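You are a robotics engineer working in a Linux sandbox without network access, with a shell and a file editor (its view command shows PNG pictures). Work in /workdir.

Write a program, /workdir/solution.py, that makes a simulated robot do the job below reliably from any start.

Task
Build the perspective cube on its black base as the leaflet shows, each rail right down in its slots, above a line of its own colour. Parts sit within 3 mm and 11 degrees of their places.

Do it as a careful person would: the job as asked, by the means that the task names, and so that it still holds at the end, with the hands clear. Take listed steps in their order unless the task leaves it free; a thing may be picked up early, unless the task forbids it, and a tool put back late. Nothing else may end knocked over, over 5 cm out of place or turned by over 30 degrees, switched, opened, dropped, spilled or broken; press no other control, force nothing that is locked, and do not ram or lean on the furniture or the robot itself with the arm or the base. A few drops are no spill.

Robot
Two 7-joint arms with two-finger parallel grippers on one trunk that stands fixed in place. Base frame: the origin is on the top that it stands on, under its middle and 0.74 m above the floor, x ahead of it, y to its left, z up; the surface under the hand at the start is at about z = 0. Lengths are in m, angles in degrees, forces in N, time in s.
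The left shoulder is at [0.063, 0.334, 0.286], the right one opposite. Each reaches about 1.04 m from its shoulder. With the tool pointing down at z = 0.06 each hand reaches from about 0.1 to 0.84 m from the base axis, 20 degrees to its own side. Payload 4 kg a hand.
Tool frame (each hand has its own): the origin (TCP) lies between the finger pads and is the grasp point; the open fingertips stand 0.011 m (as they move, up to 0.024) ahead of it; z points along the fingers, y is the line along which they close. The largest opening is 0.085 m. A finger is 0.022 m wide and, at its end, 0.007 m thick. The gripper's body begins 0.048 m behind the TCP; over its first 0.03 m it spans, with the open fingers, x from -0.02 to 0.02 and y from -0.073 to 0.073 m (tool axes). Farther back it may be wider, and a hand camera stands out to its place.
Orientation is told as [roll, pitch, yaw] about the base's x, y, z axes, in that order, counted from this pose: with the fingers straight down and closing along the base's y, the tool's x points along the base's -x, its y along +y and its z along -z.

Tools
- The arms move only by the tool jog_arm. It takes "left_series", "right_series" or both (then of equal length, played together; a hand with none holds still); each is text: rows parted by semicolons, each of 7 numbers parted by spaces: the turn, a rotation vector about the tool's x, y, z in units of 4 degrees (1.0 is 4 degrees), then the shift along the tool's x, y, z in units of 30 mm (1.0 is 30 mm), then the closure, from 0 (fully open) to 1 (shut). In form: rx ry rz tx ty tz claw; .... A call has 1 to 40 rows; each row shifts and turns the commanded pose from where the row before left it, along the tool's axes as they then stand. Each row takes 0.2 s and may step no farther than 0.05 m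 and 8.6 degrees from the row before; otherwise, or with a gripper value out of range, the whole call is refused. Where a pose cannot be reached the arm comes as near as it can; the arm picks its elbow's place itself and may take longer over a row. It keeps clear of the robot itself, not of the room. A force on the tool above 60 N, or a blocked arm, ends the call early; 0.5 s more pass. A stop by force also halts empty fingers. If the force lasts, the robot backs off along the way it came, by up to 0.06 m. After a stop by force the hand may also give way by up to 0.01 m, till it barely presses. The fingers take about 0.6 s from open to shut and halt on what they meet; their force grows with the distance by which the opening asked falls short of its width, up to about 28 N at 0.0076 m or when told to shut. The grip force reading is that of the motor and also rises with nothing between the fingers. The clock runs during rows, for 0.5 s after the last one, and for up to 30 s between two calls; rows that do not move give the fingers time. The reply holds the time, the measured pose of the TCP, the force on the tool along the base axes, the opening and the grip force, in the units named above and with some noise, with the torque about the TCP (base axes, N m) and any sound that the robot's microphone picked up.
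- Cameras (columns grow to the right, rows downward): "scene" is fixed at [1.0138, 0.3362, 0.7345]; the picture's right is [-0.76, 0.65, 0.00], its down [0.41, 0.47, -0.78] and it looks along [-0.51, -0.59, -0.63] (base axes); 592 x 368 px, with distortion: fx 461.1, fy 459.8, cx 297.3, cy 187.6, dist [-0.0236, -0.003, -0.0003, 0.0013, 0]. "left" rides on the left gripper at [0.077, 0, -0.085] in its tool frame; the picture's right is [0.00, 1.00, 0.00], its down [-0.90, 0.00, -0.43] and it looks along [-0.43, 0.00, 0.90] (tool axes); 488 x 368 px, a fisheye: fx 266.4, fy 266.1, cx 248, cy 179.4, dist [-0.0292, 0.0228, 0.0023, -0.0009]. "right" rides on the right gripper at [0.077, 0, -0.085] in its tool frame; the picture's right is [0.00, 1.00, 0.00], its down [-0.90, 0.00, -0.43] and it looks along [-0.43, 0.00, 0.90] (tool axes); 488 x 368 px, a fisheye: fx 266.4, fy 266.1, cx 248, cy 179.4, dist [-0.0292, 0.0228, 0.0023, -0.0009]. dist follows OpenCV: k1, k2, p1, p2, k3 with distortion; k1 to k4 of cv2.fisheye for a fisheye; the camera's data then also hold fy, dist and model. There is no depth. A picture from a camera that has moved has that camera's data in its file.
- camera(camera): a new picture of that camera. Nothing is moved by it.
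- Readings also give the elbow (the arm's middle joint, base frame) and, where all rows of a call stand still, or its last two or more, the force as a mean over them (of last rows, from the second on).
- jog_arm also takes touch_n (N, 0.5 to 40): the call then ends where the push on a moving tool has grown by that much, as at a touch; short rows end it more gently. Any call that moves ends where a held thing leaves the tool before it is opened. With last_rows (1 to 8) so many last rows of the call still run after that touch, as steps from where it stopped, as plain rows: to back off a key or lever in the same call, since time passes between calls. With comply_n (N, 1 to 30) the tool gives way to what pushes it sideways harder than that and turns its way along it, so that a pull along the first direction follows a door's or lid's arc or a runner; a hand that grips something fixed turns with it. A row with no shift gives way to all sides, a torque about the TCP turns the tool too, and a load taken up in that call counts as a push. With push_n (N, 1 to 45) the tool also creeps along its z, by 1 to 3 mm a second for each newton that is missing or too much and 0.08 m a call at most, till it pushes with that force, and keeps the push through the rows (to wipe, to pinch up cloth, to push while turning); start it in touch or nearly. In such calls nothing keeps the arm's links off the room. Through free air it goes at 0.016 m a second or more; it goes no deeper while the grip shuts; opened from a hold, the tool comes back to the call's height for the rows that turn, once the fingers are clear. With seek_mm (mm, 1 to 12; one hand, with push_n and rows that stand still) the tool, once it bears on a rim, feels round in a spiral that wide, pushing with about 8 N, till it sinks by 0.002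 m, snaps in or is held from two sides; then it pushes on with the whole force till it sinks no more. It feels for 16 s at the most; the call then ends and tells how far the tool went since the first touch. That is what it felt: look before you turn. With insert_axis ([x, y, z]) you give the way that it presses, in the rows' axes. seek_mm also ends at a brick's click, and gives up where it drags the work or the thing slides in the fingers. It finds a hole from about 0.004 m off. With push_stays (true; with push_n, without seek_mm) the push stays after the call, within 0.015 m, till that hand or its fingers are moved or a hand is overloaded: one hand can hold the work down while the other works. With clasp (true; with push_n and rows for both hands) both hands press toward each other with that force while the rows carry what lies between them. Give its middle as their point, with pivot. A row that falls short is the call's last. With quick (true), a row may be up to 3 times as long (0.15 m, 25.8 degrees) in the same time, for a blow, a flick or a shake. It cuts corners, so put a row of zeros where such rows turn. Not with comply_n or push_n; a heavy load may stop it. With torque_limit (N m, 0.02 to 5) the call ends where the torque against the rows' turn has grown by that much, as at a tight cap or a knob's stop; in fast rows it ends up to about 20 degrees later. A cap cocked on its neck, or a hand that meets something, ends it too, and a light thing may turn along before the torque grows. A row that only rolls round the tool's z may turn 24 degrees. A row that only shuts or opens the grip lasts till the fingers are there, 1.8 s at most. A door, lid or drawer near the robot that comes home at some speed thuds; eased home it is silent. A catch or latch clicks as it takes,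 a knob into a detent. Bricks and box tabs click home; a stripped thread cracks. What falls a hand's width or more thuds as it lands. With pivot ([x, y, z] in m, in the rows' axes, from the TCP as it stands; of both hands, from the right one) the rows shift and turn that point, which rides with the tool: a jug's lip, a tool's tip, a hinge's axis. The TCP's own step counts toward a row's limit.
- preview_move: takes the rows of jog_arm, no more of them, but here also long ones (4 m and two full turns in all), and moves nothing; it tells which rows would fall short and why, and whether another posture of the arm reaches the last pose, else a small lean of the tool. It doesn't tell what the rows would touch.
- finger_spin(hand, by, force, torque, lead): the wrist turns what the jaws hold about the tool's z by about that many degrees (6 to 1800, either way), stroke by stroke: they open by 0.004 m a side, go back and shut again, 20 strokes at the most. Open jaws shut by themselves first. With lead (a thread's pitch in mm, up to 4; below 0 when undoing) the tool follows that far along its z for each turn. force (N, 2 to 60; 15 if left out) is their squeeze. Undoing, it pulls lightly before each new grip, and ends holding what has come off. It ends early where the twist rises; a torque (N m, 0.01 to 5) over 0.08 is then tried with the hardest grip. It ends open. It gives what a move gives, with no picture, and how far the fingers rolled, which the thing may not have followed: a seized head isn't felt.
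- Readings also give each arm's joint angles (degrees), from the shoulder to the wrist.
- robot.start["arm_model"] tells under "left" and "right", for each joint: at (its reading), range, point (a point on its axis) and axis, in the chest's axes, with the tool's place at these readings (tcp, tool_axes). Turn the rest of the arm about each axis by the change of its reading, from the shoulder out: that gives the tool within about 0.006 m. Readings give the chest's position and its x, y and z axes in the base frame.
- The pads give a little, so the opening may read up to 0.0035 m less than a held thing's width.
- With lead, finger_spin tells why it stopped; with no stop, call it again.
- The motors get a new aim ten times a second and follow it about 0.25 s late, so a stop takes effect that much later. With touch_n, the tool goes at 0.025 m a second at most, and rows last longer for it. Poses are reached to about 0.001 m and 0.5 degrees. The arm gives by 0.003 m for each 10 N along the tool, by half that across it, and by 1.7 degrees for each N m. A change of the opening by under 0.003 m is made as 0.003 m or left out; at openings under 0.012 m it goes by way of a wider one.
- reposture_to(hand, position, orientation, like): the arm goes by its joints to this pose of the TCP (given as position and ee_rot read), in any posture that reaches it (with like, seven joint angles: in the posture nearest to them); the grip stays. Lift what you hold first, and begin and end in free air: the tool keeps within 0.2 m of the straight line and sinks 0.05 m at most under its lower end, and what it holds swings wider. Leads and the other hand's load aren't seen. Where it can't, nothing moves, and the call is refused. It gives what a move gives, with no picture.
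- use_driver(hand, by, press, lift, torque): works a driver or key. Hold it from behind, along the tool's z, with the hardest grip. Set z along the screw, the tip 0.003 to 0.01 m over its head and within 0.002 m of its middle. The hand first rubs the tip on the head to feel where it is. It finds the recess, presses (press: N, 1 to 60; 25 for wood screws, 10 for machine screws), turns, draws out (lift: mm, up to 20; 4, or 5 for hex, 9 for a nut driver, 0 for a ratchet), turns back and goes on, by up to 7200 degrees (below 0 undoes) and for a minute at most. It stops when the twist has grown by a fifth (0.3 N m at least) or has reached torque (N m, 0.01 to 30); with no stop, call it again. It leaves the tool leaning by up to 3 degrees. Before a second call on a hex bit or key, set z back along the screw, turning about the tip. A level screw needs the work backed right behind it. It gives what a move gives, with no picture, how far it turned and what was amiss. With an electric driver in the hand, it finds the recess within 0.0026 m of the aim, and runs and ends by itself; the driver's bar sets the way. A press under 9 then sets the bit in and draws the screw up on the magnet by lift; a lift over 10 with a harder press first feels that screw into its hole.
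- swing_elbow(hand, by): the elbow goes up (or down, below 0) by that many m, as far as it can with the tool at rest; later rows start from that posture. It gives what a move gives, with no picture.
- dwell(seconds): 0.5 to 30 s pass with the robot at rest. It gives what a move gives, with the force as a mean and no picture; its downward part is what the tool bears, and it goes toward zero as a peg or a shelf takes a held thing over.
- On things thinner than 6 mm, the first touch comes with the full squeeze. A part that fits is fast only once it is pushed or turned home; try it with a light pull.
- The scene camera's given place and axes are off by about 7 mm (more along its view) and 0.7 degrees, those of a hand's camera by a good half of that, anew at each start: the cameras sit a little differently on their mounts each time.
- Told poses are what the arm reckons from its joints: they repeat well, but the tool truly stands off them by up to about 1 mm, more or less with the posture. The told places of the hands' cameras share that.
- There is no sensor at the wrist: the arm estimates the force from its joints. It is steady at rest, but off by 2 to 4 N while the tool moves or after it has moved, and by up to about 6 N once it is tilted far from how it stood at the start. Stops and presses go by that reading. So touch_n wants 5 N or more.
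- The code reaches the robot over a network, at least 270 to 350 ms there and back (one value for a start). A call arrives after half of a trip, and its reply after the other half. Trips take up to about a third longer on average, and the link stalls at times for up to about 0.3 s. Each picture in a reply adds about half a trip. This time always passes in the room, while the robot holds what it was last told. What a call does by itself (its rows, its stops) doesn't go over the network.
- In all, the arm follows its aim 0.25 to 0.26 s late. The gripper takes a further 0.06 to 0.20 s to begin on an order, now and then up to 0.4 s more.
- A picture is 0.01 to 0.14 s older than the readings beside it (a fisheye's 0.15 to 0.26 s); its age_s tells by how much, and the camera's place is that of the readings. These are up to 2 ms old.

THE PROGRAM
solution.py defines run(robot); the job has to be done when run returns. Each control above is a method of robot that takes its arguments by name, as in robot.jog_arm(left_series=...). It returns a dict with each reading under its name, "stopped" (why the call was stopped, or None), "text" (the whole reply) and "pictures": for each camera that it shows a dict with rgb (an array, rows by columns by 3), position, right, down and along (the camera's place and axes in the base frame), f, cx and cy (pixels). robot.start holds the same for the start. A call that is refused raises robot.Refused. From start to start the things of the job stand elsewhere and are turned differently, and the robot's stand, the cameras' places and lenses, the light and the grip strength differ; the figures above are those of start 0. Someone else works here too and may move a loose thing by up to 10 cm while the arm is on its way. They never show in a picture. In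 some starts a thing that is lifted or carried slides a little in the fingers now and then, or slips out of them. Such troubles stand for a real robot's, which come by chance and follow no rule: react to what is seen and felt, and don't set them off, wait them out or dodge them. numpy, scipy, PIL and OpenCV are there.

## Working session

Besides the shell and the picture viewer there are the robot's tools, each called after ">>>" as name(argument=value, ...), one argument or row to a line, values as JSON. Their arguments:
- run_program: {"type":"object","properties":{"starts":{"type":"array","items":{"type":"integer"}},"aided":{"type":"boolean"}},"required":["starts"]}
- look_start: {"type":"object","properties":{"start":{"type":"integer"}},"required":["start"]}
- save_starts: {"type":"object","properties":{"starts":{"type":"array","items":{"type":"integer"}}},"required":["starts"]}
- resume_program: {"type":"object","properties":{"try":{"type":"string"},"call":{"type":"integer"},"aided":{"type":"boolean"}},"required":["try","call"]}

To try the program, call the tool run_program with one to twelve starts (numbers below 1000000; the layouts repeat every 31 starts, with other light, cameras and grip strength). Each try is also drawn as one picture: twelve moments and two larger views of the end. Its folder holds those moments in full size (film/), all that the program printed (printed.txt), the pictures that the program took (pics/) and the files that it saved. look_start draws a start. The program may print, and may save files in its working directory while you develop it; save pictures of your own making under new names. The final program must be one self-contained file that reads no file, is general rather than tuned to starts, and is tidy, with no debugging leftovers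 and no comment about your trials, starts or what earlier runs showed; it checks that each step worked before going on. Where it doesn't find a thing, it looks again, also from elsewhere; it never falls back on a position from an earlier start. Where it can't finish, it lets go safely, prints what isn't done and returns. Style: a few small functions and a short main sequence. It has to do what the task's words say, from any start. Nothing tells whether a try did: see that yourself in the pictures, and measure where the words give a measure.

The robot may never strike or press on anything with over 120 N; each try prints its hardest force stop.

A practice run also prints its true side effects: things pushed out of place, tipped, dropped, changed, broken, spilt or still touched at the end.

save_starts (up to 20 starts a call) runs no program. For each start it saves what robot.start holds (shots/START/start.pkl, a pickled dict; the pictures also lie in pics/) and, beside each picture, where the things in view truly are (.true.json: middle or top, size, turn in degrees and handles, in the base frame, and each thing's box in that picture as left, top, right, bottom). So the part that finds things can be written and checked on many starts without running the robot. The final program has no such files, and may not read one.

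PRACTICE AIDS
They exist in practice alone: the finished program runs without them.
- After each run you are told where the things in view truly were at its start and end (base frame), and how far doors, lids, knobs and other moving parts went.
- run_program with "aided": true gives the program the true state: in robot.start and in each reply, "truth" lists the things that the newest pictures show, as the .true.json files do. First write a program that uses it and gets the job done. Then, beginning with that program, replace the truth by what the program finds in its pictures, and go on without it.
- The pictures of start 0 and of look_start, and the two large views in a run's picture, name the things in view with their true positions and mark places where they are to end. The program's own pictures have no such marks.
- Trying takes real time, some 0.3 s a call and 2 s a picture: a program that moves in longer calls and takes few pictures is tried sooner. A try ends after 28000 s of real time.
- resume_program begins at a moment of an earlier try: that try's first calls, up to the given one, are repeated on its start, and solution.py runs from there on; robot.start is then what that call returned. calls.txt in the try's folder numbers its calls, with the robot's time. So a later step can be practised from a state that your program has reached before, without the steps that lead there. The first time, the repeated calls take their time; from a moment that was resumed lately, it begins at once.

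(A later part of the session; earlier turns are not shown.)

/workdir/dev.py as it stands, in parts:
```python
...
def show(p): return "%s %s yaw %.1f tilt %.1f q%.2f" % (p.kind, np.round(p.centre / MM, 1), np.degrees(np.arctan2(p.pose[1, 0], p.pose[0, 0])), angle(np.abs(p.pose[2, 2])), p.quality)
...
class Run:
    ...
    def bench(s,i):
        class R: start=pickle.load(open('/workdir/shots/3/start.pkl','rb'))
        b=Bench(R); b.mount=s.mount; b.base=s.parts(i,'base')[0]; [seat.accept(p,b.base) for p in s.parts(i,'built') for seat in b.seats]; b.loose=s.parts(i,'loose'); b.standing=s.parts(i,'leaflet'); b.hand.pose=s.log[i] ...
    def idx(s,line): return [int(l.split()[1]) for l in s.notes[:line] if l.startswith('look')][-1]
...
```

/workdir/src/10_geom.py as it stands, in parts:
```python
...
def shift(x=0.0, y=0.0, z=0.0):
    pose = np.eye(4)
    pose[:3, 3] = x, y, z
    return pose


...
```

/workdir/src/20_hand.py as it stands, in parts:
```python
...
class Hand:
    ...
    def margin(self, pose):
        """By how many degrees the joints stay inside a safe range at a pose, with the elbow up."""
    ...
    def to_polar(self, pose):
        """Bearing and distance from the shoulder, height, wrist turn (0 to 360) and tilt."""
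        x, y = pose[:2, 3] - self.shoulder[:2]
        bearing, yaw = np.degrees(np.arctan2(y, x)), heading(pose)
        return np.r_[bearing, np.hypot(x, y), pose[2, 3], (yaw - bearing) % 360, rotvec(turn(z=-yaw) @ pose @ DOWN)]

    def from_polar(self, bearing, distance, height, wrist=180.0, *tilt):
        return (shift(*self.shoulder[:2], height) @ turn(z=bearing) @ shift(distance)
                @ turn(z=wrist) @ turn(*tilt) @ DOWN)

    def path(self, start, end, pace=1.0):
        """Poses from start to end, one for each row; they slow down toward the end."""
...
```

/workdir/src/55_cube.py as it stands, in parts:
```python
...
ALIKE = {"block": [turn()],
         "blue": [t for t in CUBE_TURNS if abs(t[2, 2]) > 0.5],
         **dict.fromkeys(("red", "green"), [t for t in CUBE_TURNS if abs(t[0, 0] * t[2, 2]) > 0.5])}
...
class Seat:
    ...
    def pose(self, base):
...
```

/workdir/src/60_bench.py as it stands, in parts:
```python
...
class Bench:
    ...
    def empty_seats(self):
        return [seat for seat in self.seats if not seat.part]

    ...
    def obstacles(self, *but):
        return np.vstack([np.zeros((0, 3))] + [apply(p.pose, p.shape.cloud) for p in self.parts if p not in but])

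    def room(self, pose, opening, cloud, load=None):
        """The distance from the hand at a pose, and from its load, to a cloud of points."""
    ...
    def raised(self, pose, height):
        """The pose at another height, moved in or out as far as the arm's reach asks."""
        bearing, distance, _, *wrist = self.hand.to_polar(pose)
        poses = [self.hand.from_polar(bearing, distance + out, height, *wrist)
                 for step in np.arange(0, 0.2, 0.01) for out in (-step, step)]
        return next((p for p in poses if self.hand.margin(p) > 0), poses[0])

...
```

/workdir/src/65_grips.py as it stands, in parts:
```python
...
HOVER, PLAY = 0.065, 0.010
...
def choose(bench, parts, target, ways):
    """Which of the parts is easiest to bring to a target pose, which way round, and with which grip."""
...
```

```bash
cd /workdir && cat src/70_job.py src/75_mend.py src/80_main.py src/90_debug.py drop_hook.py dev.py
```

```text
# ---------------------------------------------------------------- picking and placing

def recheck(bench, part, view, spread):
    """A part as a close view shows it, sought around where it was last seen."""
    offsets = grid((-15, 15, 1), (-15, 15, 1), (0, 0, 1))
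    others = [other for other in bench.parts if other is not part]
    guesses = [part] + best_guesses(part.kind, [part.pose], offsets, [view], others)
    return max((refit(guess, [view], others, spread) for guess in guesses), key=lambda fit: fit.quality)


def pick(bench, part, way, grip):
    """Takes a part with a grip, after a close look, and lifts it a little."""
    hand, grip = bench.hand, way @ grip
    hand.opening = thickness(part.kind) + PLAY
    part.misses += 2
    bench.travel(part.pose @ grip @ shift(z=-HOVER))
    tilt = 0.3 if np.abs(part.pose[2, :3]).max() > 0.9999 else 3
    view = bench.look()
    seen = recheck(bench, part, view, (4, 4, 1, tilt, tilt, 4))
    note("pick", show(seen), "was", show(part), against_truth(seen))  #DBG
    if seen.quality < 0.45:
        raise Setback("the %s part is no longer there" % part.kind)
    part.pose = seen.pose
    tool, hover = part.pose @ grip, part.pose @ grip @ shift(z=0.008 - HOVER)
    if turn_right_way(part, [view], bench.parts) or bench.room(tool, hand.opening, bench.obstacles(part)) == 0:
        raise Setback("the %s part lies otherwise than it seemed" % part.kind)
    hand.move(hover)
    if hand.feel(tool, 8) < 0.004:
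        hand.set_opening(0)
    if abs(hand.width - thickness(part.kind)) > 0.004:
        hand.set_opening(max(hand.width, thickness(part.kind)) + PLAY)
        hand.move(hover)
        raise Setback("the fingers did not get hold of the %s part" % part.kind)
    bench.loose.remove(part)
    bench.held, bench.in_hand, bench.taken_from = part, inv(grip), part.pose
    bench.in_hand[[0, 2], 3] = apply(inv(hand.pose), part.centre)[[0, 2]]
    hand.move(shift(z=0.035) @ hand.pose, pace=0.4)


def check_hold(bench, hand):
    if hand.width < 0.005:
        raise Setback("the %s part has slipped out of the fingers" % bench.held.kind)


def measure_hold(bench, view):
    """Sees how the part sits in the fingers; it may have slid or swung between the pads."""
    part, tool = bench.held, view.tool
    part.pose = tool @ bench.in_hand
    pads = shift(*apply(tool, (0, 0, 0.015))) @ turn(z=heading(tool))
    swung = [pads @ turn(y=pitch) @ inv(pads) @ part.pose for pitch in range(-24, 25, 3)]
    sought, spread = (0, 0.4) if part.kind == "blue" else (16, 2)  # a post's outline tells little of its distance
    offsets = grid((-sought, sought, 1), (0, 0, 1), (-18, 10, 1)) @ pads[:3, :3].T
    fits = [refit(guess, [view], [], (spread, 0.3, 2, 0.3, 1.5, 0.3), about=pads)
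            for guess in [part] + best_guesses(part.kind, swung, offsets, [view], [])]
    best = max(fits, key=lambda fit: fit.quality + 0.12 * (fit is fits[0]))
    note("hold q%.2f (%.2f) slid" % (best.quality, fits[0].quality), apply(inv(tool), best.centre) / MM - bench.in_hand[:3, 3] / MM, rotvec(inv(tool) @ best.pose @ inv(bench.in_hand)), against_truth(best))  #DBG
    if best.quality > 0.35:
        part.pose, bench.in_hand = best.pose, inv(tool) @ best.pose


def measure_bearers(bench, seat, view):
    """Sees exactly where the parts are that the held part is to go on."""
    others = bench.parts + [bench.held]
    for part in [bearer.part for bearer, _ in seat.anchors] or [bench.base]:
        if part.kind == "blue":
            seen = refit(part, [view], others, (1, 1, 0.2, 1, 1, 2), about=shift(*apply(part.pose, (0, 0, -0.065))))
        else:
            seen = refit(part, [view], others, (1, 1, 0.2, 0.05, 0.05, 0.1 if part is bench.base else 2))
        note("bearer", show(seen), "moved", (seen.centre - part.centre) / MM, against_truth(seen))  #DBG
        if seen.quality > 0.4:
            part.pose = seen.pose


def rail_entry(end, press):
    """A rail's poses over its seat: one end dips in and is set against its block, then the other end follows."""
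    foot = shift(end * 0.064, 0, -0.009)
    return [shift(end * along * MM, 0, height * MM) @ foot @ turn(y=end * tilt) @ inv(foot)
            for along, height, tilt in ((-3, 34, 5), (-3, 24, 5), (press, 24, 5), (press, 23, 0), (0, 20, 0))]


def way_in(bench, seat, grip, attempt):
    """The tool's poses from just above a seat down into it; later attempts aim a little differently."""
    target, cloud = seat.pose(bench.base), bench.obstacles()
    ahead = turn(z=heading(target @ grip))[:3, 0]
    if len(seat.anchors) == 2:
        end = -np.sign(ahead @ target[:3, 0])
        entries = [[target @ pose for pose in rail_entry(side, 1.2 + 0.6 * attempt)] + [target] for side in (end, -end)]
    else:
        aside = shift(*ahead * (0, 0.0016, -0.0016, 0)[attempt])
        entries = [[shift(z=seat.depth + 0.005) @ aside @ target, shift(z=seat.depth / 2) @ aside @ target, target]]
    rooms = [min(bench.room(pose @ grip, bench.hand.width + PLAY, cloud) for pose in entry) for entry in entries]
    if max(rooms) == 0 or bench.hand.margin(target @ grip) < -6:
        raise Setback("the hand has no room as it holds the %s part" % seat.kind)
    return [pose @ grip for pose in entries[np.argmax(np.minimum(rooms, 0.008))]]


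def lower(bench, seat, way, attempt=0):
    """Lowers the held part into a seat; returns how far above it the part has stopped."""
    hand = bench.hand
    tool = seat.pose(bench.base) @ inv(bench.in_hand @ way)
    back = -unit(tool[:3, 0] * (1, 1, 0)) * (0.01 if len(seat.anchors) == 2 else 0.025)
    bench.travel(shift(*back[:2], seat.depth + 0.025) @ tool)
    check_hold(bench, hand)
    view = bench.look()
    measure_hold(bench, view)
    measure_bearers(bench, seat, view)
    first, *entry, home = way_in(bench, seat, inv(bench.in_hand @ way), attempt)
    hand.move(shift(z=0.007) @ first, first)
    if all(hand.feel(pose, 12) < 0.004 for pose in entry):
        hand.feel(shift(z=-0.006) @ home, 12)
    check_hold(bench, hand)
    note("short %.1f" % ((hand.pose[2, 3] - home[2, 3]) / MM))  #DBG
    return hand.pose[2, 3] - home[2, 3]


def release(bench):
    """Lets go of the held part, draws back and sees where it has come to rest."""
    hand, part = bench.hand, bench.held
    part.pose, bench.held = hand.pose @ bench.in_hand, None
    bench.loose.append(part)
    roomy = bench.room(hand.pose, hand.width + 2 * PLAY, bench.obstacles(part)) > 0.002
    hand.set_opening(hand.width + PLAY * (2 if roomy else 1))
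    hand.move(shift(z=HOVER) @ hand.pose, pace=0.6)
    seen = recheck(bench, part, bench.look(), (2, 2, 2, 1, 1, 3))
    note("placed", show(seen), "moved", (seen.centre - part.centre) / MM, against_truth(seen))  #DBG
    part.pose, part.quality = seen.pose, seen.quality


def fill(bench, seat, part, way, grip):
    """Brings a part into a seat and checks that it sits there."""
    pick(bench, part, way, grip)
    for attempt in range(4):
        short = lower(bench, seat, way, attempt)
        if short < 0.003:
            break
        bench.hand.move(shift(z=max(seat.depth + 0.012 - short, 0.005)) @ bench.hand.pose, pace=0.3)
    else:
        raise Setback("%s does not go in" % seat.name)
    release(bench)
    if part.quality > 0.45:
        seat.accept(part, bench.base)
    if not seat.part:
        raise Setback("%s is not seen in its place" % seat.name)
    bench.loose.remove(part)


# ---------------------------------------------------------------- parts that lie awkwardly

def lay_down(bench, rest, way):
    lower(bench, Seat("", bench.held.kind, inv(bench.base.pose) @ rest), way)
    release(bench)


def roll_over(bench):
    """The left hand takes the held rail by its end and gives it a quarter turn between the opened fingers."""
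    hand, helper = bench.hand, bench.helper
    lying = max(SPUN[bench.held.kind], key=lambda way: (bench.in_hand @ way)[0, 0] - (bench.in_hand @ way)[2, 2])
    bench.travel(shift(0.45, -0.15, 0.35) @ turn(z=-90) @ inv(bench.in_hand @ lying))
    note("ROLL")  #DBG
    measure_hold(bench, bench.look())
    vice = hand.pose @ bench.in_hand @ lying @ shift(-0.062) @ turn(y=90) @ turn(z=180)
    helper.opening = 0.04
    helper.move(vice @ shift(z=-0.07))
    helper.feel(vice, 8)
    helper.set_opening(0)
    check_hold(bench, helper)
    hand.set_opening(0.045)
    helper.play([vice @ turn(z=roll) for roll in (*range(-6, -91, -6), -90, -90)])
    hand.set_opening(0)
    check_hold(bench, hand)
    bench.in_hand = bench.in_hand @ turn(x=90)
    helper.set_opening(0.04)
    helper.play([vice @ turn(z=-90) @ shift(z=-back) for back in (0.02, 0.05, 0.08)]
                + [vice @ turn(z=roll) @ shift(z=-0.08) for roll in range(-84, 1, 6)])
    park(helper)


def drag_clear(bench, part):
    """Draws a hemmed-in part toward free room, with the shut fingertips on its top."""
    hand, cloud = bench.hand, bench.obstacles(part)
    beside = cloud[cloud[:, 2] > bottom(part.kind, part.pose) + 0.004]
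    top = part.centre + (0, 0, thickness(part.kind) / 2 / np.abs(part.pose[2, :3]).max() + fingertip(0))
    steps = [turn(z=way)[:3, 0] * 0.035 for way in range(0, 360, 30)]
    step = max(steps, key=lambda step: sum(min(distances(beside, shift(*s * step) @ part.pose, part.shape.boxes).min(), 0.02)
                                           for s in (0.25, 0.5, 1)))
    tools = [shift(*top) @ turn(z=yaw) @ DOWN for yaw in range(0, 360, 15)]
    tool = max(tools, key=lambda tool: min(min(bench.room(pose, 0, cloud), hand.margin(pose) * MM) + 0.002 * abs(tool[:3, 0] @ unit(step))
                                           for pose in (tool, shift(*step) @ tool)))
    if min(bench.room(pose, 0, cloud) for pose in (tool, shift(*step) @ tool)) == 0 or hand.margin(tool) < 0:
        raise Setback("the %s part cannot be reached" % part.kind)
    note("drag", show(part), step / MM, heading(tool))  #DBG
    hand.opening = 0
    bench.travel(shift(z=0.02) @ tool)
    hand.feel(shift(z=-0.006) @ tool, 6)
    hand.play([shift(*s * step) @ hand.pose for s in np.linspace(0, 1, 10)], push_n=8)
    part.pose = shift(*step) @ part.pose
    hand.move(shift(z=0.03) @ hand.pose)


def rearrange(bench, parts):
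    """Makes one of the parts easier to use: lays it down elsewhere and better side up, or draws it clear."""
    for part in sorted(parts, key=lambda part: part.misses):
        for rest in resting_poses(bench, part):
            choice = choose(bench, [part], rest, SPUN[part.kind])
            if choice:
                _, way, grip = choice
                note("rearrange", show(part), "to", show(Part(part.kind, rest @ inv(way))))  #DBG
                pick(bench, part, way, grip)
                if part.kind in ("red", "green") and abs(way[2, 2]) < 0.5 and grip[2, 2] < -0.9:
                    roll_over(bench)
                    way = turn(x=-90) @ way
                return lay_down(bench, rest, way)
    part = min(parts, key=lambda part: part.misses)
    part.misses += 1
    drag_clear(bench, part)


def park(helper):
    """Takes the left hand out of the way; what it still holds is let go down on the table."""
    rest = helper.from_polar(15, 0.36, 0.4, 60)
    helper.move(rest)
    if helper.opening == 0 and helper.width > 0.005:
        helper.feel(shift(z=-0.35) @ rest, 6)
        helper.set_opening(Hand.OPEN)
        helper.move(rest)


def free_hands(bench):
    """Lays down what the right hand still holds, where it came from if that can be done, and parks the left one."""
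    part = bench.held
    park(bench.helper)
    if part and bench.hand.width > 0.005:
        def awkward(choice):
            tool = choice[0] @ inv(bench.in_hand @ choice[1])
            return strain(bench, part.kind, tool, shift(z=HOVER) @ tool, cloud) == np.inf

        cloud = bench.obstacles()
        lay_down(bench, *min(product((bench.taken_from, *resting_poses(bench, part)), [turn()] + SPUN[part.kind]), key=awkward))
    bench.held = None


# ---------------------------------------------------------------- the job

ATTEMPTS = 20


def build(bench):
    """Fills the empty seats in order. Whatever lies loose on the base is dealt with first."""
    for seat in bench.empty_seats:
        note("=====", seat.name)  #DBG
        strays = [part for part in bench.loose
                  if np.abs(apply(inv(bench.base.pose), part.centre)[:2]).max() < 0.125 and part.misses < 6]
        parts = strays or [part for part in bench.loose if part.kind == seat.kind]
        if not parts:
            raise Setback("no part was found for %s" % seat.name)
        choice = choose(bench, [part for part in parts if part.kind == seat.kind], seat.pose(bench.base), ALIKE[seat.kind])
        if not choice:
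            return rearrange(bench, parts)
        fill(bench, seat, *choice)


def run(robot):
    bench = Bench(robot)
    for attempt in range(ATTEMPTS + 1):
        try:
            free_hands(bench)
            survey(bench, attempt)
            if not bench.empty_seats or attempt == ATTEMPTS:
                break
            build(bench)
        except (Setback, robot.Refused) as setback:
            print("Setback:", setback)
            note("SETBACK", setback)  #DBG
    print("Not done:", ", ".join(seat.name for seat in bench.empty_seats) or "nothing")


import pickle, traceback
np.set_printoptions(precision=2, suppress=True, linewidth=200)
LOG, TRUTH, LINES = [], [], []
NAME = {"block": "corner block", "red": "red rail", "green": "green rail"}


def note(*a):
    LINES.append(" ".join(map(str, a)))


def show(p):
    return "%s %s yaw %.1f tilt %.1f q%.2f" % (p.kind, np.round(p.centre / MM, 1), np.degrees(np.arctan2(p.pose[1, 0], p.pose[0, 0])), angle(np.abs(p.pose[2, 2])), p.quality)


def against_truth(p):
    ts = [t for t in TRUTH if t["name"] == NAME.get(p.kind)]
    if not ts:
        return ""
    t = min(ts, key=lambda t: norm(p.centre - t["centre"]))
    m = 360 if p.kind == "block" else 180
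    return "TRUTH err %s yaw %.1f tilt %s" % (np.round((p.centre - t["centre"]) / MM, 1), (np.degrees(np.arctan2(p.pose[1, 0], p.pose[0, 0])) - t["yaw"] + m / 2) % m - m / 2, t["tilt"])


def keep(bench, picture):
    pk = lambda ps: [(p.kind, p.pose.copy()) for p in ps if p is not None]
    LOG.append(dict(lens={k: v for k, v in picture.items() if k != "rgb"}, call=Spy.calls, tool=bench.hand.pose.copy(), mount=bench.mount.copy(), width=bench.hand.width, base=pk([bench.base]), built=pk(bench.built), loose=pk(bench.loose), leaflet=pk(bench.standing), held=bench.held and (bench.held.kind, bench.in_hand.copy()), truth=list(TRUTH)))
    note("look", len(LOG) - 1)


class Spy:
    calls = 0

    def __init__(self, robot):
        self.robot, self.start, self.Refused = robot, robot.start, robot.Refused

    def __getattr__(self, name):
        def call(**k):
            r = getattr(self.robot, name)(**k)
            Spy.calls += 1
            if name == "camera" and r.get("truth") is not None:
                TRUTH[:] = r["truth"]
            for word in ("thud", "click", "crack", "left the", "leaves", "slid", "slip"):
                if word in r.get("text", ""):
                    note("HEARD", [l for l in r["text"].split("\n") if word in l][0][:200])
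            return r
        return call


real_run = run


def run(robot):
    try:
        real_run(Spy(robot))
    except Exception:
        note(traceback.format_exc())
        print(traceback.format_exc()[-600:])
    finally:
        open("notes.txt", "w").write("\n".join(LINES))
        pickle.dump(LOG, open("log.pkl", "wb"))


# practice only: lets parts fall in mid-travel to rehearse the recovery
RNG = np.random.default_rng(1)
PLAN_DROPS = {}
real_lower = lower


def lower(bench, seat, way, attempt=0):
    if seat.name in PLAN_DROPS and attempt == 0:
        share = PLAN_DROPS.pop(seat.name)
        hand = bench.hand
        tool = shift(z=seat.depth + 0.025) @ seat.pose(bench.base) @ inv(bench.in_hand @ way)
        goals = bench.route(hand.pose, tool)
        poses = [p for a, b in zip((hand.pose,) + goals, goals) for p in hand.path(a, b)]
        k = int(share * (len(poses) - 5))
        poses = poses[:k + 4]
        steps = [inv(a) @ b for a, b in zip([hand.pose] + poses, poses)]
        rows = [" ".join("%.5f" % v for v in (*rotvec(s) / 4, *s[:3, 3] / 0.03, 1 if i < k else 1 - (hand.width + 0.012) / 0.0853)) for i, s in enumerate(steps)]
        for first in range(0, len(rows), 40):
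            hand.read(bench.robot.jog_arm(right_series=";".join(rows[first:first + 40])))
        hand.set_opening(0.06)
        hand.set_opening(0)
        note("DROPPED", seat.name, "row", k, "at", poses[min(k + 1, len(poses) - 1)][:3, 3])
        raise Setback("practice drop")
    return real_lower(bench, seat, way, attempt)


hook_run = run


def run(robot):
    global RNG
    RNG = np.random.default_rng(int(robot.start["pictures"]["right"]["rgb"][::9, ::9].sum()))
    for seat in leaflet_order():
        if RNG.random() < DROP_RATE:
            PLAN_DROPS[seat.name] = RNG.random() ** 2 * 0.7
    hook_run(robot)
import glob,pickle,time,sys
exec(''.join(open(f).read() for f in sorted(glob.glob('/workdir/src/[0-8]*.py'))))
np.set_printoptions(precision=2,suppress=True,linewidth=170)
TOLD=shift(.0764,.0001,-.0849); TOLD[:3,:3]=[[0,-.90255,-.43058],[1,0,0],[0,-.43058,.90255]]
def draw_boxes(im,view,pose,boxes,z=1,col=(0,255,255)):
    for c in boxes:
        for e in box_edges(c):
            q=apply(inv(view.camera)@pose,np.linspace(*e,12)); q=q[q[:,2]>0.005]
            if len(q)>1: cv2.polylines(im,[((view.project(q)+.5)*z*16-8).astype(np.int32)],False,col,1,cv2.LINE_AA,4)
def bgr(view,z=1): return cv2.resize(view.lens['rgb'][...,::-1].copy(),None,fx=z,fy=z,interpolation=cv2.INTER_CUBIC)
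def tile(ims,cols,name='v/a.png'):
    ims=list(ims); h=max(i.shape[0] for i in ims); w=max(i.shape[1] for i in ims)
    ims=[cv2.copyMakeBorder(i,0,h-i.shape[0],0,w-i.shape[1],0) for i in ims]
    while len(ims)%cols: ims.append(ims[0]*0)
    cv2.imwrite(name,np.vstack([np.hstack(ims[k:k+cols]) for k in range(0,len(ims),cols)]))
def note(*a): pass
def lean(a): return angle(a[2])
NAME={'block':'corner block','red':'red rail','green':'green rail'}
def show(p): return "%s %s yaw %.1f tilt %.1f q%.2f" % (p.kind, np.round(p.centre / MM, 1), np.degrees(np.arctan2(p.pose[1, 0], p.pose[0, 0])), angle(np.abs(p.pose[2, 2])), p.quality)
def against_truth(p): return ''
class Run:
    def __init__(s,d):
        s.d=sorted(glob.glob(f'/workdir/runs/{d}*'))[0]; s.log=pickle.load(open(s.d+'/log.pkl','rb'))
        s.files=sorted(glob.glob(s.d+'/pics/*_right.png'),key=lambda f:int(f.split('/')[-1].split('_')[0]))[-len(s.log):]
        s.notes=open(s.d+'/notes.txt').read().split('\n'); s.mount=s.log[-1]['mount']
    def view(s,i):
        e=s.log[i]; return View(dict(e['lens'],rgb=cv2.imread(s.files[i])[...,::-1].copy()),e['tool'],s.mount.copy(),e['width'])
    def after(s,i):
        k=s.notes.index('look %d'%i); return s.notes[k+1] if k+1<len(s.notes) else ''
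    def parts(s,i,*keys): return [Part(*p) for k in (keys or ('base','built','loose','leaflet')) for p in s.log[i][k]]
    def bench(s,i):
        class R: start=pickle.load(open('/workdir/shots/3/start.pkl','rb'))
        b=Bench(R); b.mount=s.mount; b.base=s.parts(i,'base')[0]; [seat.accept(p,b.base) for p in s.parts(i,'built') for seat in b.seats]; b.loose=s.parts(i,'loose'); b.standing=s.parts(i,'leaflet'); b.hand.pose=s.log[i]['tool']; b.spots=[np.r_[p[:2,3],TRAY_TOP] for k,p in [x for x in s.log if x['loose']][0]['loose'] if abs(bottom(k,p)-TRAY_TOP)<0.003 and k!='blue']; return b
    def idx(s,line): return [int(l.split()[1]) for l in s.notes[:line] if l.startswith('look')][-1]
def draw_part(im,view,part,others=(),z=1,col=(255,255,0)):
    _,px,_=view.outline(part,others,inv(view.camera)@part.pose)
    for p in (px+.5)*z-.5: cv2.circle(im,(int(round(p[0]*16)),int(round(p[1]*16))),12,col,-1,cv2.LINE_AA,4)
```

```bash
cd /workdir && sed -n '735,885p' runs/018_start1/notes.txt | cut -c1-200 | grep -v '^look\|^again' ; echo ------; sed -n '623,700p' runs/018_start19/notes.txt | cut -c1-200 | grep -v '^look'
```

```text
===== top block 4
chose block [179.8  36.5  26.2] yaw 172.4 tilt 21.5 q0.82 cost 2.7 pitch 0 yaw 90 tips [-0.  0. -1.]
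jog 9 {} off [ 0.61  0.08 -0.1 ] [ 0.   -0.5   0.03] w 50.0 F [2.7, 1.0, 0.2] J [-29   6 -57  93   6  84  62] None
jog swing J [ 67   2 -10  95   0  83  97] off 0.2 None
jog 16 {} off [-0.66 -0.93  0.66] [ 0.27 -0.14 -0.21] w 50.0 F [1.6, -0.3, 1.2] J [ 85  29 -12 118  41  44  45] None
pick block [180.5  36.2  26.1] yaw 172.5 tilt 20.9 q0.79 was block [179.8  36.5  26.2] yaw 172.4 tilt 21.5 q0.82 TRUTH err [ 0.5  0.2 -0.9] yaw -0.5 tilt 21
jog 4 {} off [0.47 0.06 0.86] [ 0.21 -0.13  0.08] w 50.0 F [0.9, 1.0, 1.0] J [ 84  29 -11 120  42  42  44] None
jog 18 {'touch_n': 8} off [ 0.48 -0.44 -0.41] [0.01 0.27 0.1 ] w 50.0 F [2.2, -0.5, 0.9] J [ 85  36  -6 122  51  32  37] None
jog 3 {} off [-0.06  0.11 -0.19] [-0.07 -0.    0.09] w 40.0 F [2.2, -0.3, 1.2] J [ 85  36  -6 122  51  32  37] None
jog 6 {} off [-0.25  0.74  0.24] [ 0.  0. -0.] w 40.0 F [2.4, -0.6, 0.9] J [ 82  31 -10 121  46  37  44] None
HEARD heard: thud
jog 3 {} off [-0.12 -0.35  0.34] [ 0.09 -0.01  0.28] w 60.0 F [-0.2, 0.5, 0.6] J [ 73  14 -14  99  21  75  52] None
jog 3 {} off [ 0.08 -0.06 -0.03] [ 0. -0. -0.] w 0.0 F [0.0, 0.6, 0.5] J [ 73  14 -14  99  21  75  52] None
DROPPED top block 4 row 6 at [0.18 0.03 0.28]
SETBACK practice drop
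jog 3 {} off [ 0.05 -0.5   0.  ] [-0.1 -0.2  0.1] w 85.3 F [-0.5, 0.5, -0.7] J [ -8   7   9  82  -1  91 122] None
jog 11 {} off [-0.26  0.73  0.  ] [ 0.1  -0.2  -0.26] w 0.0 F [1.9, 0.1, 0.3] J [ 59   2 -10  94   1  83  76] None
jog swing J [ 9  2  3 95  0 83 40] off 0.3 None
jog swing J [-60   3  -4  94   0  83   1] off 0.2 None
jog 6 {} off [-0.03 -0.6  -0.1 ] [ 0.1 -0.  -0.1] w 0.0 F [0.7, 1.0, 0.4] J [-60   6  -4  90   0  84   0] None
jog 3 {} off [-0.04  0.48 -0.2 ] [-0.3  0.1 -0.1] w 84.8 F [1.1, 2.0, 0.3] J [-60   6  -4  91   1  84   0] None
jog 8 {} off [ 1.02 -0.08  0.2 ] [-0.2  0.1  0.4] w 84.8 F [1.6, 0.5, -1.3] J [-40   6 -18  90   2  84  -2] None
jog 8 {} off [-0.61 -0.68  0.7 ] [-0.   0.  -0.1] w 84.8 F [2.1, 0.6, -0.5] J [-25   7 -36  91   4  83  -4] None
jog 8 {} off [-0.75  0.25  1.1 ] [-0.4  0.1 -0.3] w 84.8 F [1.7, 0.7, -0.3] J [ -3   8 -50  91   7  84  -6] None
jog 8 {} off [ 0.23 -0.03  0.6 ] [-0.1  0.1  0.1] w 84.8 F [1.2, 0.8, -0.5] J [ 19  11 -64  91  10  84 -11] None
jog 10 {} off [-0.12  0.95  0.19] [ 0.13  0.1  -0.2 ] w 84.8 F [2.7, 0.2, -0.8] J [ 19  28 -50  71  23  83 -16] None
jog 9 {} off [-0.78 -0.56 -0.61] [0.09 0.2  0.1 ] w 84.8 F [0.8, 0.5, 0.2] J [ -2  26 -43  70  20  82 -14] None
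jog 9 {} off [ 0.49  0.49 -1.14] [-0.21  0.1   0.1 ] w 84.8 F [2.6, 1.2, -0.8] J [-25  25 -37  70  17  82 -12] None
jog 9 {} off [-0.03 -0.74 -1.01] [-0.07  0.3  -0.2 ] w 84.8 F [2.0, 0.3, 0.3] J [-46  24 -28  70  12  81  -8] None
jog 9 {} off [-0.94  0.48 -0.43] [-0.23  0.3   0.2 ] w 84.8 F [2.4, 0.3, 0.4] J [-65  23 -20  70   9  80  -6] None
base again base [ 339.7 -265.9   27. ] yaw -0.3 tilt 0.1 q0.85 base [ 339.5 -273.1   27. ] yaw -0.7 tilt 0.0 q0.63
found red [ 329.3 -501.4   16.9] yaw 89.1 tilt 0.0 q0.74 TRUTH err [-0.7  0.6 -1.1] yaw 0.1 tilt 0
found red [ 494.8 -501.7   17.3] yaw 91.0 tilt 0.0 q0.68 TRUTH err [-0.2  0.3 -0.7] yaw -0.0 tilt 0
found green [329.9 -31.6  17.3] yaw 89.0 tilt 0.0 q0.75 TRUTH err [-0.1  0.4 -0.7] yaw -0.0 tilt 0
found green [494.8 -31.6  17.3] yaw 91.0 tilt 0.0 q0.74 TRUTH err [-0.2  0.4 -0.7] yaw 0.0 tilt 0
found block [111.5 -12.1  20.1] yaw -111.5 tilt 90.0 q0.72 TRUTH err [-0.5 -0.1  0.1] yaw -89.5 tilt 90
===== top block 4
chose block [111.5 -12.1  20.1] yaw -111.5 tilt 90.0 q0.72 cost 2.5 pitch -0 yaw -90 tips [-1.  0. -0.]
rearrange block [111.5 -12.1  20.1] yaw -111.5 tilt 90.0 q0.72 to block [ 404.6 -631.7   29. ] yaw -26.6 tilt 90.0 q0.00
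jog 10 {} off [ 0.25 -0.61  0.6 ] [ 0.    0.1  -0.04] w 50.0 F [1.3, -0.2, -0.3] J [-70   4 -19  93   1  83  -1] None
jog swing J [  2   3 -12  94   0  83 -13] off 0.8 None
jog swing J [ 62   2 -19  95   1  83 -27] off 0.6 None
jog 12 {} off [-1.08  0.96 -0.09] [-0.2  -0.4   0.02] w 50.0 F [2.0, 0.3, 0.3] J [ 67  22 -18 125  12  34 -38] None
pick block [111.4 -12.   20. ] yaw -122.9 tilt 89.8 q0.84 was block [111.5 -12.1  20.1] yaw -111.5 tilt 90.0 q0.72 TRUTH err [-0.6 -0.   0. ] yaw -100.9 tilt 90
jog 4 {} off [0.32 0.33 0.78] [-0.19 -0.16 -0.25] w 50.0 F [0.8, 0.7, 0.0] J [ 67  24 -17 126  12  33 -39] None
jog 18 {'touch_n': 8} off [ 0.17 -0.02 -0.02] [ 0.01  0.13 -0.05] w 50.0 F [2.1, 0.5, -0.3] J [ 72  32 -12 129  17  21 -44] None
jog 3 {} off [ 0.14  0.02 -0.3 ] [0.  0.1 0.1] w 40.0 F [2.2, -0.6, -0.8] J [ 72  32 -11 129  17  21 -44] None
jog 6 {} off [ 0.05  0.58 -0.3 ] [-0.1 -0.   0. ] w 40.0 F [2.0, 0.7, -1.0] J [ 69  26 -15 127  14  28 -41] None
jog 40 {} off [-1.05 -2.28  3.08] [ 0.1 -0.1  0.3] w 40.0 F [1.7, 0.6, -0.2] J [-36  37  12  99 -10  45 142] None
jog 3 {} off [ 0.35 -0.18 -0.22] [-0.2  0.3 -0.2] w 40.0 F [1.7, 0.7, -0.7] J [-37  37  11  98 -10  46 143] None
hold q0.75 (0.75) slid [-0.47 -0.19  3.75] [ 0.13 -0.67 -0.08] TRUTH err [-0.9  0.2 -1.2] yaw -167.5 tilt 90
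bearer base [ 339.7 -265.9   27. ] yaw -0.3 tilt 0.1 q0.00 moved [0. 0. 0.] 
jog 6 {} off [-0.22  0.19 -0.16] [0.22 0.03 0.22] w 40.0 F [1.4, 0.4, -0.8] J [-35  37  10 102 -10  42 140] None
jog 5 {'touch_n': 12} off [0.18 0.09 0.04] [-0.07 -0.37 -0.28] w 40.0 F [1.9, -0.5, -0.1] J [-35  38  10 103 -10  39 141] None
jog 6 {'touch_n': 12} off [ 0.44  1.1  -5.25] [-0.08  0.43  0.32] w 40.0 F [2.0, 0.1, 1.9] J [-36  40   9 103 -11  39 141] stopped in row 6 (right hand): the force on the tool changed by as much as wa
short -0.7
jog 3 {} off [-0.81 -1.2   0.18] [-0.  0. -0.] w 60.0 F [1.3, 0.2, 0.2] J [-36  40   9 103 -11  39 141] None
jog 6 {} off [0.3  0.2  0.21] [ 0.1  0.  -0. ] w 60.0 F [2.7, -0.1, -0.9] J [-35  33  10 100  -8  49 139] None
placed block [ 404.7 -630.8   28.7] yaw 155.7 tilt 89.8 q0.80 moved [-0.96  0.25  0.49] TRUTH err [-0.3  0.2 -0.3] yaw 150.7 tilt 90
jog 3 {} off [ 0.05 -0.5   0.  ] [-0.1 -0.2  0.1] w 85.3 F [0.0, 0.8, -0.6] J [ -8   7   9  82  -1  91 122] None
jog 15 {} off [ 0.39 -0.74  0.6 ] [ 0.   -0.1   0.06] w 60.0 F [2.1, 1.2, -0.2] J [-31   2  11  94   0  83 132] None
jog swing J [-65   3   8  94  -1  83   1] off 0.5 None
jog 8 {} off [-0.09 -0.28 -0.1 ] [ 0.1 -0.  -0.1] w 60.0 F [1.6, 0.5, 0.6] J [-65   7   9  97  -1  76   2] None
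jog 3 {} off [-0.09 -0.28 -0.3 ] [ 0.1 -0.  -0.1] w 85.3 F [1.7, 0.6, 0.7] J [-65   6   9  97  -1  76   2] None
jog 8 {} off [0.64 0.01 1.8 ] [-0.4 -0.2  0.1] w 85.3 F [1.9, 1.6, -1.4] J [-45   7  -5  97   1  76   0] None
jog 8 {} off [ 0.19 -0.14  0.9 ] [-0.3  0.1  0.3] w 85.3 F [1.9, -0.1, -1.5] J [-26   7 -19  97   3  76  -2] None
jog 8 {} off [-0.06  0.04  0.7 ] [-0.1  0.4  0. ] w 85.3 F [1.7, 0.8, -0.7] J [-10   8 -38  98   5  76  -5] None
jog 8 {} off [-0.67  0.19  0.5 ] [-0.  -0.2 -0. ] w 85.3 F [2.3, 1.0, -0.7] J [ 12  10 -51  97   8  77  -8] None
jog 8 {} off [ 0.08 -0.16  0.62] [-0.17 -0.3  -0.2 ] w 85.3 F [1.5, 1.0, -0.2] J [ 34  29 -49  77  24  77 -18] None
jog 9 {} off [ 0.11 -0.2   0.62] [-0.09  0.1  -0.1 ] w 85.3 F [1.0, 1.2, 0.0] J [ 13  27 -43  77  20  75 -16] None
jog 9 {} off [-0.57  0.45 -0.08] [ 0.1  0.2 -0. ] w 85.3 F [1.5, 1.2, 0.4] J [ -8  25 -34  77  15  74 -11] None
jog 9 {} off [-0.63  0.   -0.29] [-0.03 -0.1   0.2 ] w 85.3 F [1.5, 0.9, -0.2] J [-30  24 -27  76  12  74  -9] None
jog 9 {} off [-0.3   0.04 -0.34] [ 0.03  0.2  -0.2 ] w 85.3 F [1.0, 0.3, 0.6] J [-47  23 -17  76   7  73  -5] None
base again base [ 339.7 -265.8   27. ] yaw -0.1 tilt 0.1 q0.84 base [ 338.9 -273.1   27. ] yaw -0.3 tilt 0.0 q0.44
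found red [ 329.2 -501.4   17.1] yaw 89.0 tilt 0.0 q0.73 TRUTH err [-0.8  0.6 -0.9] yaw -0.0 tilt 0
found red [ 494.4 -501.6   17. ] yaw 91.0 tilt 0.0 q0.74 TRUTH err [-0.6  0.4 -1. ] yaw 0.0 tilt 0
found green [330.1 -31.8  17.3] yaw 89.1 tilt 0.0 q0.69 TRUTH err [ 0.1  0.2 -0.7] yaw 0.1 tilt 0
found green [494.8 -31.7  17.7] yaw 91.0 tilt 0.0 q0.77 TRUTH err [-0.2  0.3 -0.3] yaw 0.0 tilt 0
found block [ 404.9 -630.4   28.7] yaw 166.5 tilt 90.0 q0.72 TRUTH err [-0.1  0.6 -0.3] yaw 161.5 tilt 90
===== top block 4
chose block [ 404.9 -630.4   28.7] yaw 166.5 tilt 90.0 q0.72 cost 15.0 pitch -45 yaw -90 tips [ 0.71 -0.   -0.71]
jog 12 {} off [ 0.56 -0.86  1.2 ] [-0.    0.4   0.21] w 50.0 F [1.5, 1.0, 0.1] J [-53   3 -17  94   1  83   0] None
jog swing J [-61   4 -15  93   1  84 135] off 0.7 None
SETBACK there is no clear way
jog 3 {} off [ 0.34  0.98 -0.1 ] [0.4 0.  0.1] w 85.3 F [0.1, 0.9, -0.7] J [ -8   6   9  83  -1  91 122] None
jog 5 {} off [ 0.36 -0.07  0.3 ] [ 0.2 -0.2  0. ] w 50.0 F [2.0, 0.4, -0.4] J [-60   4 -15  93   1  83 135] None
jog swing J [-60   3   1  94   0  83   1] off 0.5 None
jog 7 {} off [-0.49 -0.17 -0.8 ] [-0.3 -0.   0.3] w 50.0 F [3.4, 0.9, -0.5] J [-60   6   1  94   0  80   0] None
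------
===== top block 3
chose block [ 228.9 -708.7   26.3] yaw -87.5 tilt 20.6 q0.80 cost 3.5 pitch -20 yaw 90 tips [-0.   -0.34 -0.94]
jog 10 {} off [ 0.39  0.63 -1.2 ] [-0.    0.5   0.08] w 50.5 F [1.0, 0.3, 0.6] J [-48   5 -40  93   3  84  98] None
jog swing J [-74   3  -8  93   1  84  68] off 0.4 None
jog 14 {} off [1.06 0.63 0.04] [-0.12  0.22  0.09] w 50.5 F [-0.4, 0.8, 2.7] J [-71  28  -7 110   4  40  64] None
pick block [ 228.5 -708.8   26.1] yaw -87.6 tilt 20.7 q0.82 was block [ 228.9 -708.7   26.3] yaw -87.5 tilt 20.6 q0.80 TRUTH err [-0.5 -0.8  0.1] yaw 0.4 tilt 21
jog 4 {} off [0.7  0.25 0.22] [-0.23  0.09  0.01] w 50.5 F [0.7, -0.2, 2.7] J [-71  29  -7 111   5  39  64] None
jog 18 {'touch_n': 8} off [ 0.6  -0.78  0.11] [ 0.17 -0.31  0.  ] w 50.5 F [-0.6, 0.2, 2.4] J [-70  36  -5 113   6  30  63] None
jog 3 {} off [-0.   0.1 -0.3] [0. 0. 0.] w 40.0 F [-0.7, 0.3, 2.7] J [-70  36  -5 113   6  30  63] None
jog 6 {} off [-0.11  0.2   0.  ] [0. 0. 0.] w 40.0 F [-0.5, -0.1, -0.3] J [-70  32  -6 111   5  36  64] None
HEARD heard: thud
jog 3 {} off [ 0.04  0.09 -0.1 ] [ 0.18  0.   -0.2 ] w 60.0 F [-1.2, -1.2, 1.8] J [-22  20  23  83  -6  84  17] None
jog 3 {} off [ 0. -0.  0.] [ 0.  0. -0.] w 0.0 F [-1.2, -1.2, 1.9] J [-22  20  23  83  -6  84  17] None
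DROPPED top block 3 row 8 at [ 0.32 -0.65  0.31]
SETBACK practice drop
jog 3 {} off [-0.23 -0.01  0.1 ] [ 0.1 -0.1  0.2] w 85.3 F [1.5, -1.2, -1.9] J [ 12   7  32  83  -4  91 125] None
jog 10 {} off [-0.5   0.32  0.2 ] [0.1  0.   0.13] w 0.0 F [0.9, -0.8, 2.1] J [-19   2  22  94  -1  83  12] None
jog swing J [-66   3  -2  94   0  83   1] off 0.5 None
jog 7 {} off [ 0.09 -0.37 -0.3 ] [ 0.1 -0.1 -0.2] w 0.0 F [1.0, 0.6, 2.0] J [-66   6  -1  94   0  80   1] None
jog 3 {} off [ 0.01  0.04 -0.1 ] [-0.4  0.1  0.3] w 85.3 F [-0.8, 1.2, 3.3] J [-65   6  -1  94   0  80   0] None
jog 8 {} off [ 0.32 -0.4  -0.5 ] [0.1 0.5 0.1] w 85.3 F [-0.6, -2.3, 1.7] J [-52   7 -21  94   2  80  -2] None
jog 8 {} off [-0.9 -0.8 -0.4] [ 0.1 -0.3 -0.4] w 85.3 F [-0.4, -0.9, 1.5] J [-31   8 -34  94   4  80  -4] None
jog 8 {} off [0.63 0.48 0.2 ] [-0.   0.1  0.3] w 85.3 F [0.4, -0.7, 1.2] J [-12  10 -51  94   7  80  -8] None
jog 8 {} off [-1.03  0.36  0.6 ] [-0.2  0.  -0.1] w 85.3 F [0.7, 0.0, 1.2] J [ 12  12 -62  94  10  80 -11] None
jog 8 {} off [ 1.   -0.46 -0.77] [ 0.04  0.2  -0.3 ] w 85.3 F [-2.6, -1.7, 0.9] J [ 25  29 -53  74  26  80 -19] None
jog 9 {} off [-0.13 -0.37 -0.02] [-0.13  0.4   0.2 ] w 85.3 F [-0.7, 0.6, 0.8] J [  4  27 -47  74  22  79 -17] None
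jog 9 {} off [ 0.08 -0.58  0.52] [ 0.31 -0.   -0.1 ] w 85.3 F [1.1, 1.9, 0.7] J [-20  27 -41  73  19  78 -14] None
jog 9 {} off [-0.49 -0.06 -0.07] [0.07 0.2  0.2 ] w 85.3 F [-0.6, 2.7, 0.8] J [-41  25 -33  73  15  78 -11] None
jog 9 {} off [ 1.47 -0.2  -0.5 ] [-0.07  0.2  -0.2 ] w 85.3 F [1.2, 1.1, 1.6] J [-60  24 -26  72  12  78  -8] None
base again base [ 389.8 -317.1   26.8] yaw 0.1 tilt 0.0 q0.88 base [ 388.3 -326.4   27.1] yaw -1.1 tilt 0.0 q0.34
again block [ 304.9 -402.5   46.7] yaw -0.0 tilt 0.3 q0.69 moved 0.5 4
again block [ 475.6 -402.4   47. ] yaw 90.3 tilt 0.7 q0.77 moved 0.5 4
again block [ 475.1 -231.9   46.6] yaw -179.2 tilt 0.5 q0.76 moved 0.4 4
again block [ 304.9 -232.2   46.8] yaw -90.1 tilt 0.8 q0.74 moved 0.3 4
again green [ 390.9 -403.    47.2] yaw -0.1 tilt 0.2 q0.79 moved 0.5 4
again green [ 390.1 -231.7   46.9] yaw -179.9 tilt 0.8 q0.81 moved 0.9 4
again red [ 475.4 -317.6   47.7] yaw 90.0 tilt 3.1 q0.72 moved 1.2 4
again red [ 304.4 -316.8   45.4] yaw -89.9 tilt 0.4 q0.69 moved 1.6 4
again blue [ 304.8 -403.2  133.3] yaw -0.1 tilt 0.1 q0.83 moved 1.4 4
again blue [ 475.6 -403.1  132.6] yaw 90.4 tilt 0.4 q0.84 moved 0.8 4
again blue [ 475.  -231.6  132.1] yaw 179.5 tilt 0.2 q0.74 moved 0.3 4
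again blue [ 304.9 -232.3  132.2] yaw -90.0 tilt 0.1 q0.82 moved 0.4 4
again block [ 304.6 -403.5  216.9] yaw -0.1 tilt 0.3 q0.85 moved 0.2 2
again block [ 475.8 -403.1  216.9] yaw 89.9 tilt 0.3 q0.78 moved 0.2 4
again red [ 435.2 -552.1   17.1] yaw 92.0 tilt 2.0 q0.79 moved 0.2 4
again red [ 379.4 -551.3   17.2] yaw 88.6 tilt 1.9 q0.25 moved 1.2 4
again green [435.1 -81.9  17.3] yaw 92.1 tilt 0.2 q0.73 moved 0.1 4
again green [381.7 -82.6  17.1] yaw 89.1 tilt 3.5 q0.78 moved 0.2 4
again block [350.3 -61.1  28.2] yaw 31.4 tilt 89.3 q0.75 moved 0.5 4
found red [ 435.2 -552.1   17.1] yaw 92.0 tilt 0.0 q0.79 TRUTH err [ 0.2 -0.1 -0.9] yaw 0.0 tilt 0
found green [435.1 -81.9  17.3] yaw 92.1 tilt 0.0 q0.73 TRUTH err [ 0.1  0.1 -0.7] yaw 0.1 tilt 0
found green [381.7 -82.6  17.1] yaw 89.1 tilt 0.0 q0.78 TRUTH err [-0.3  0.4 -0.9] yaw 0.1 tilt 0
found block [350.3 -61.1  28.2] yaw 31.4 tilt 90.0 q0.75 TRUTH err [ 0.3 -0.1 -0.8] yaw 128.4 tilt 90
found red [ 387.9 -549.8   17.1] yaw 98.5 tilt 0.0 q0.75 TRUTH err [-0.1  0.2 -0.9] yaw 0.5 tilt 0
found block [ 365.1 -641.7   28.3] yaw -179.2 tilt 90.0 q0.59 TRUTH err [ 0.1  0.3 -0.7] yaw -0.2 tilt 90
===== top block 3
chose block [ 365.1 -641.7   28.3] yaw -179.2 tilt 90.0 q0.59 cost 12.0 pitch 45 yaw 90 tips [ 0.    0.71 -0.71]
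jog 11 {} off [-0.08 -0.15  0.  ] [ 0.3   0.1  -0.21] w 50.5 F [0.6, -0.9, 2.4] J [-68   4 -24  93   1  83   0] None
jog swing J [-59   3  -9  94   0  83 -39] off 0.6 None
SETBACK there is no clear way
jog 3 {} off [-0.23 -0.01  0.1 ] [ 0.1 -0.1 -0.3] w 85.3 F [1.2, -1.4, -2.1] J [ 12   7  32  83  -4  91 125] None
jog 5 {} off [-0.47  0.41 -0.5 ] [ 0.2 -0.1  0. ] w 50.5 F [0.6, 0.1, 0.8] J [-59   3  -9  94   0  83 -39] None
jog swing J [-63   3  -6  94   0  83   0] off 0.6 None
jog 6 {} off [0.32 0.48 0.8 ] [ 0.2 -0.3 -0.3] w 50.5 F [-1.0, 1.8, 1.1] J [-62   6  -6  90   0  84   0] None
jog 3 {} off [-0.14 -0.44 -0.5 ] [-0.   0.2  0.2] w 85.3 F [0.0, 1.0, 0.5] J [-62   6  -6  91   1  84   0] None
jog 8 {} off [ 0.06 -0.75 -0.1 ] [ 0.1 -0.2  0. ] w 85.3 F [-0.7, -0.8, 0.9] J [-43   6 -20  90   2  84  -2] None
```

```bash
cd /workdir && cat > t39.py <<'E'
from dev import *
for name,line in (('018_start1',877),('018_start19',689)):
    r=Run(name); i=r.idx(line); b=r.bench(i+1); hand=b.hand
    seat=b.empty_seats[0]
    print(seat.name,[show(p) for p in b.loose if p.kind=='block'])
    part,way,grip=choose(b,[p for p in b.loose if p.kind=='block'],seat.pose(b.base),ALIKE['block'])
    goal=part.pose@way@grip@shift(z=-HOVER)
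    print('goal',hand.to_polar(goal),'margin',hand.margin(goal))
    there=hand.to_polar(goal)[:4]*(1,0,0,1)+(0,.33,.36,0); start=hand.from_polar(*there)
    hand.opening=hand.width=0.05
    cloud=b.obstacles()
    for h in (0.36,0.40):
        first,second=b.raised(start,h),b.raised(goal,h)
        print(h,hand.to_polar(first),hand.to_polar(second),hand.margin(second))
        for a,c in ((first,second),(second,goal)):
            print([(round(hand.margin(p)),round(b.room(p,.05,cloud)*1000)) for p in hand.path(a,c,pace=.4)])
E
OMP_NUM_THREADS=1 python3 t39.py
```

```text
top block 4 ['block [ 404.9 -630.4   28.7] yaw 166.5 tilt 90.0 q0.00']
goal [-45.9    0.5    0.09 315.33  -0.    45.    -0.  ] margin 3.640994987024836
0.36 [-45.9    0.33   0.36 315.33   0.    -0.     0.  ] [-45.9    0.5    0.36 315.33  -0.    45.    -0.  ] -31.336177035141134
[(18, 50), (16, 50), (15, 50), (14, 50), (13, 50), (10, 50), (6, 50), (2, 50), (-2, 50), (-6, 50), (-10, 50), (-15, 50), (-20, 50), (-27, 50), (-30, 50), (-31, 50)]
[(-29, 50), (-25, 50), (-21, 50), (-18, 50), (-15, 50), (-12, 50), (-10, 50), (-8, 50), (-5, 50), (-3, 50), (-1, 50), (1, 50), (3, 50), (4, 50), (4, 44), (4, 39), (4, 38)]
0.4 [-45.9    0.33   0.4  315.33   0.    -0.     0.  ] [-45.9    0.5    0.4  315.33  -0.    45.    -0.  ] -38.7820219946542
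[(18, 50), (15, 50), (12, 50), (9, 50), (6, 50), (3, 50), (-1, 50), (-5, 50), (-9, 50), (-13, 50), (-18, 50), (-23, 50), (-30, 50), (-39, 50), (-39, 50), (-39, 50)]
[(-38, 50), (-36, 50), (-29, 50), (-25, 50), (-21, 50), (-18, 50), (-15, 50), (-12, 50), (-10, 50), (-8, 50), (-5, 50), (-3, 50), (-1, 50), (1, 50), (3, 50), (4, 50), (4, 44), (4, 39), (4, 38)]
top block 3 ['block [350.3 -61.1  28.2] yaw 31.4 tilt 90.0 q0.00', 'block [ 365.1 -641.7   28.3] yaw -179.2 tilt 90.0 q0.00']
goal [-50.13   0.48   0.09 140.96  -0.   -45.     0.  ] margin 6.818782646233984
0.36 [-50.13   0.33   0.36 140.96  -0.    -0.    -0.  ] [-50.13   0.48   0.36 140.96  -0.   -45.     0.  ] -30.568125614602906
[(25, 50), (22, 50), (19, 50), (16, 50), (13, 50), (9, 50), (5, 50), (2, 50), (-2, 50), (-7, 50), (-11, 50), (-16, 50), (-21, 50), (-27, 50), (-30, 50), (-31, 50)]
[(-28, 50), (-25, 50), (-21, 50), (-18, 50), (-15, 50), (-13, 50), (-10, 50), (-8, 50), (-6, 50), (-3, 50), (-1, 50), (1, 50), (3, 50), (4, 50), (6, 44), (7, 39), (7, 38)]
0.4 [-50.13   0.33   0.4  140.96  -0.    -0.    -0.  ] [-50.13   0.48   0.4  140.96  -0.   -45.     0.  ] -41.636405894669
[(18, 50), (15, 50), (12, 50), (9, 50), (5, 50), (2, 50), (-2, 50), (-6, 50), (-10, 50), (-14, 50), (-19, 50), (-24, 50), (-30, 50), (-41, 50), (-42, 50), (-42, 50)]
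[(-41, 50), (-33, 50), (-28, 50), (-25, 50), (-21, 50), (-18, 50), (-15, 50), (-13, 50), (-10, 50), (-8, 50), (-6, 50), (-3, 50), (-1, 50), (1, 50), (3, 50), (4, 50), (6, 44), (7, 39), (7, 38)]
```

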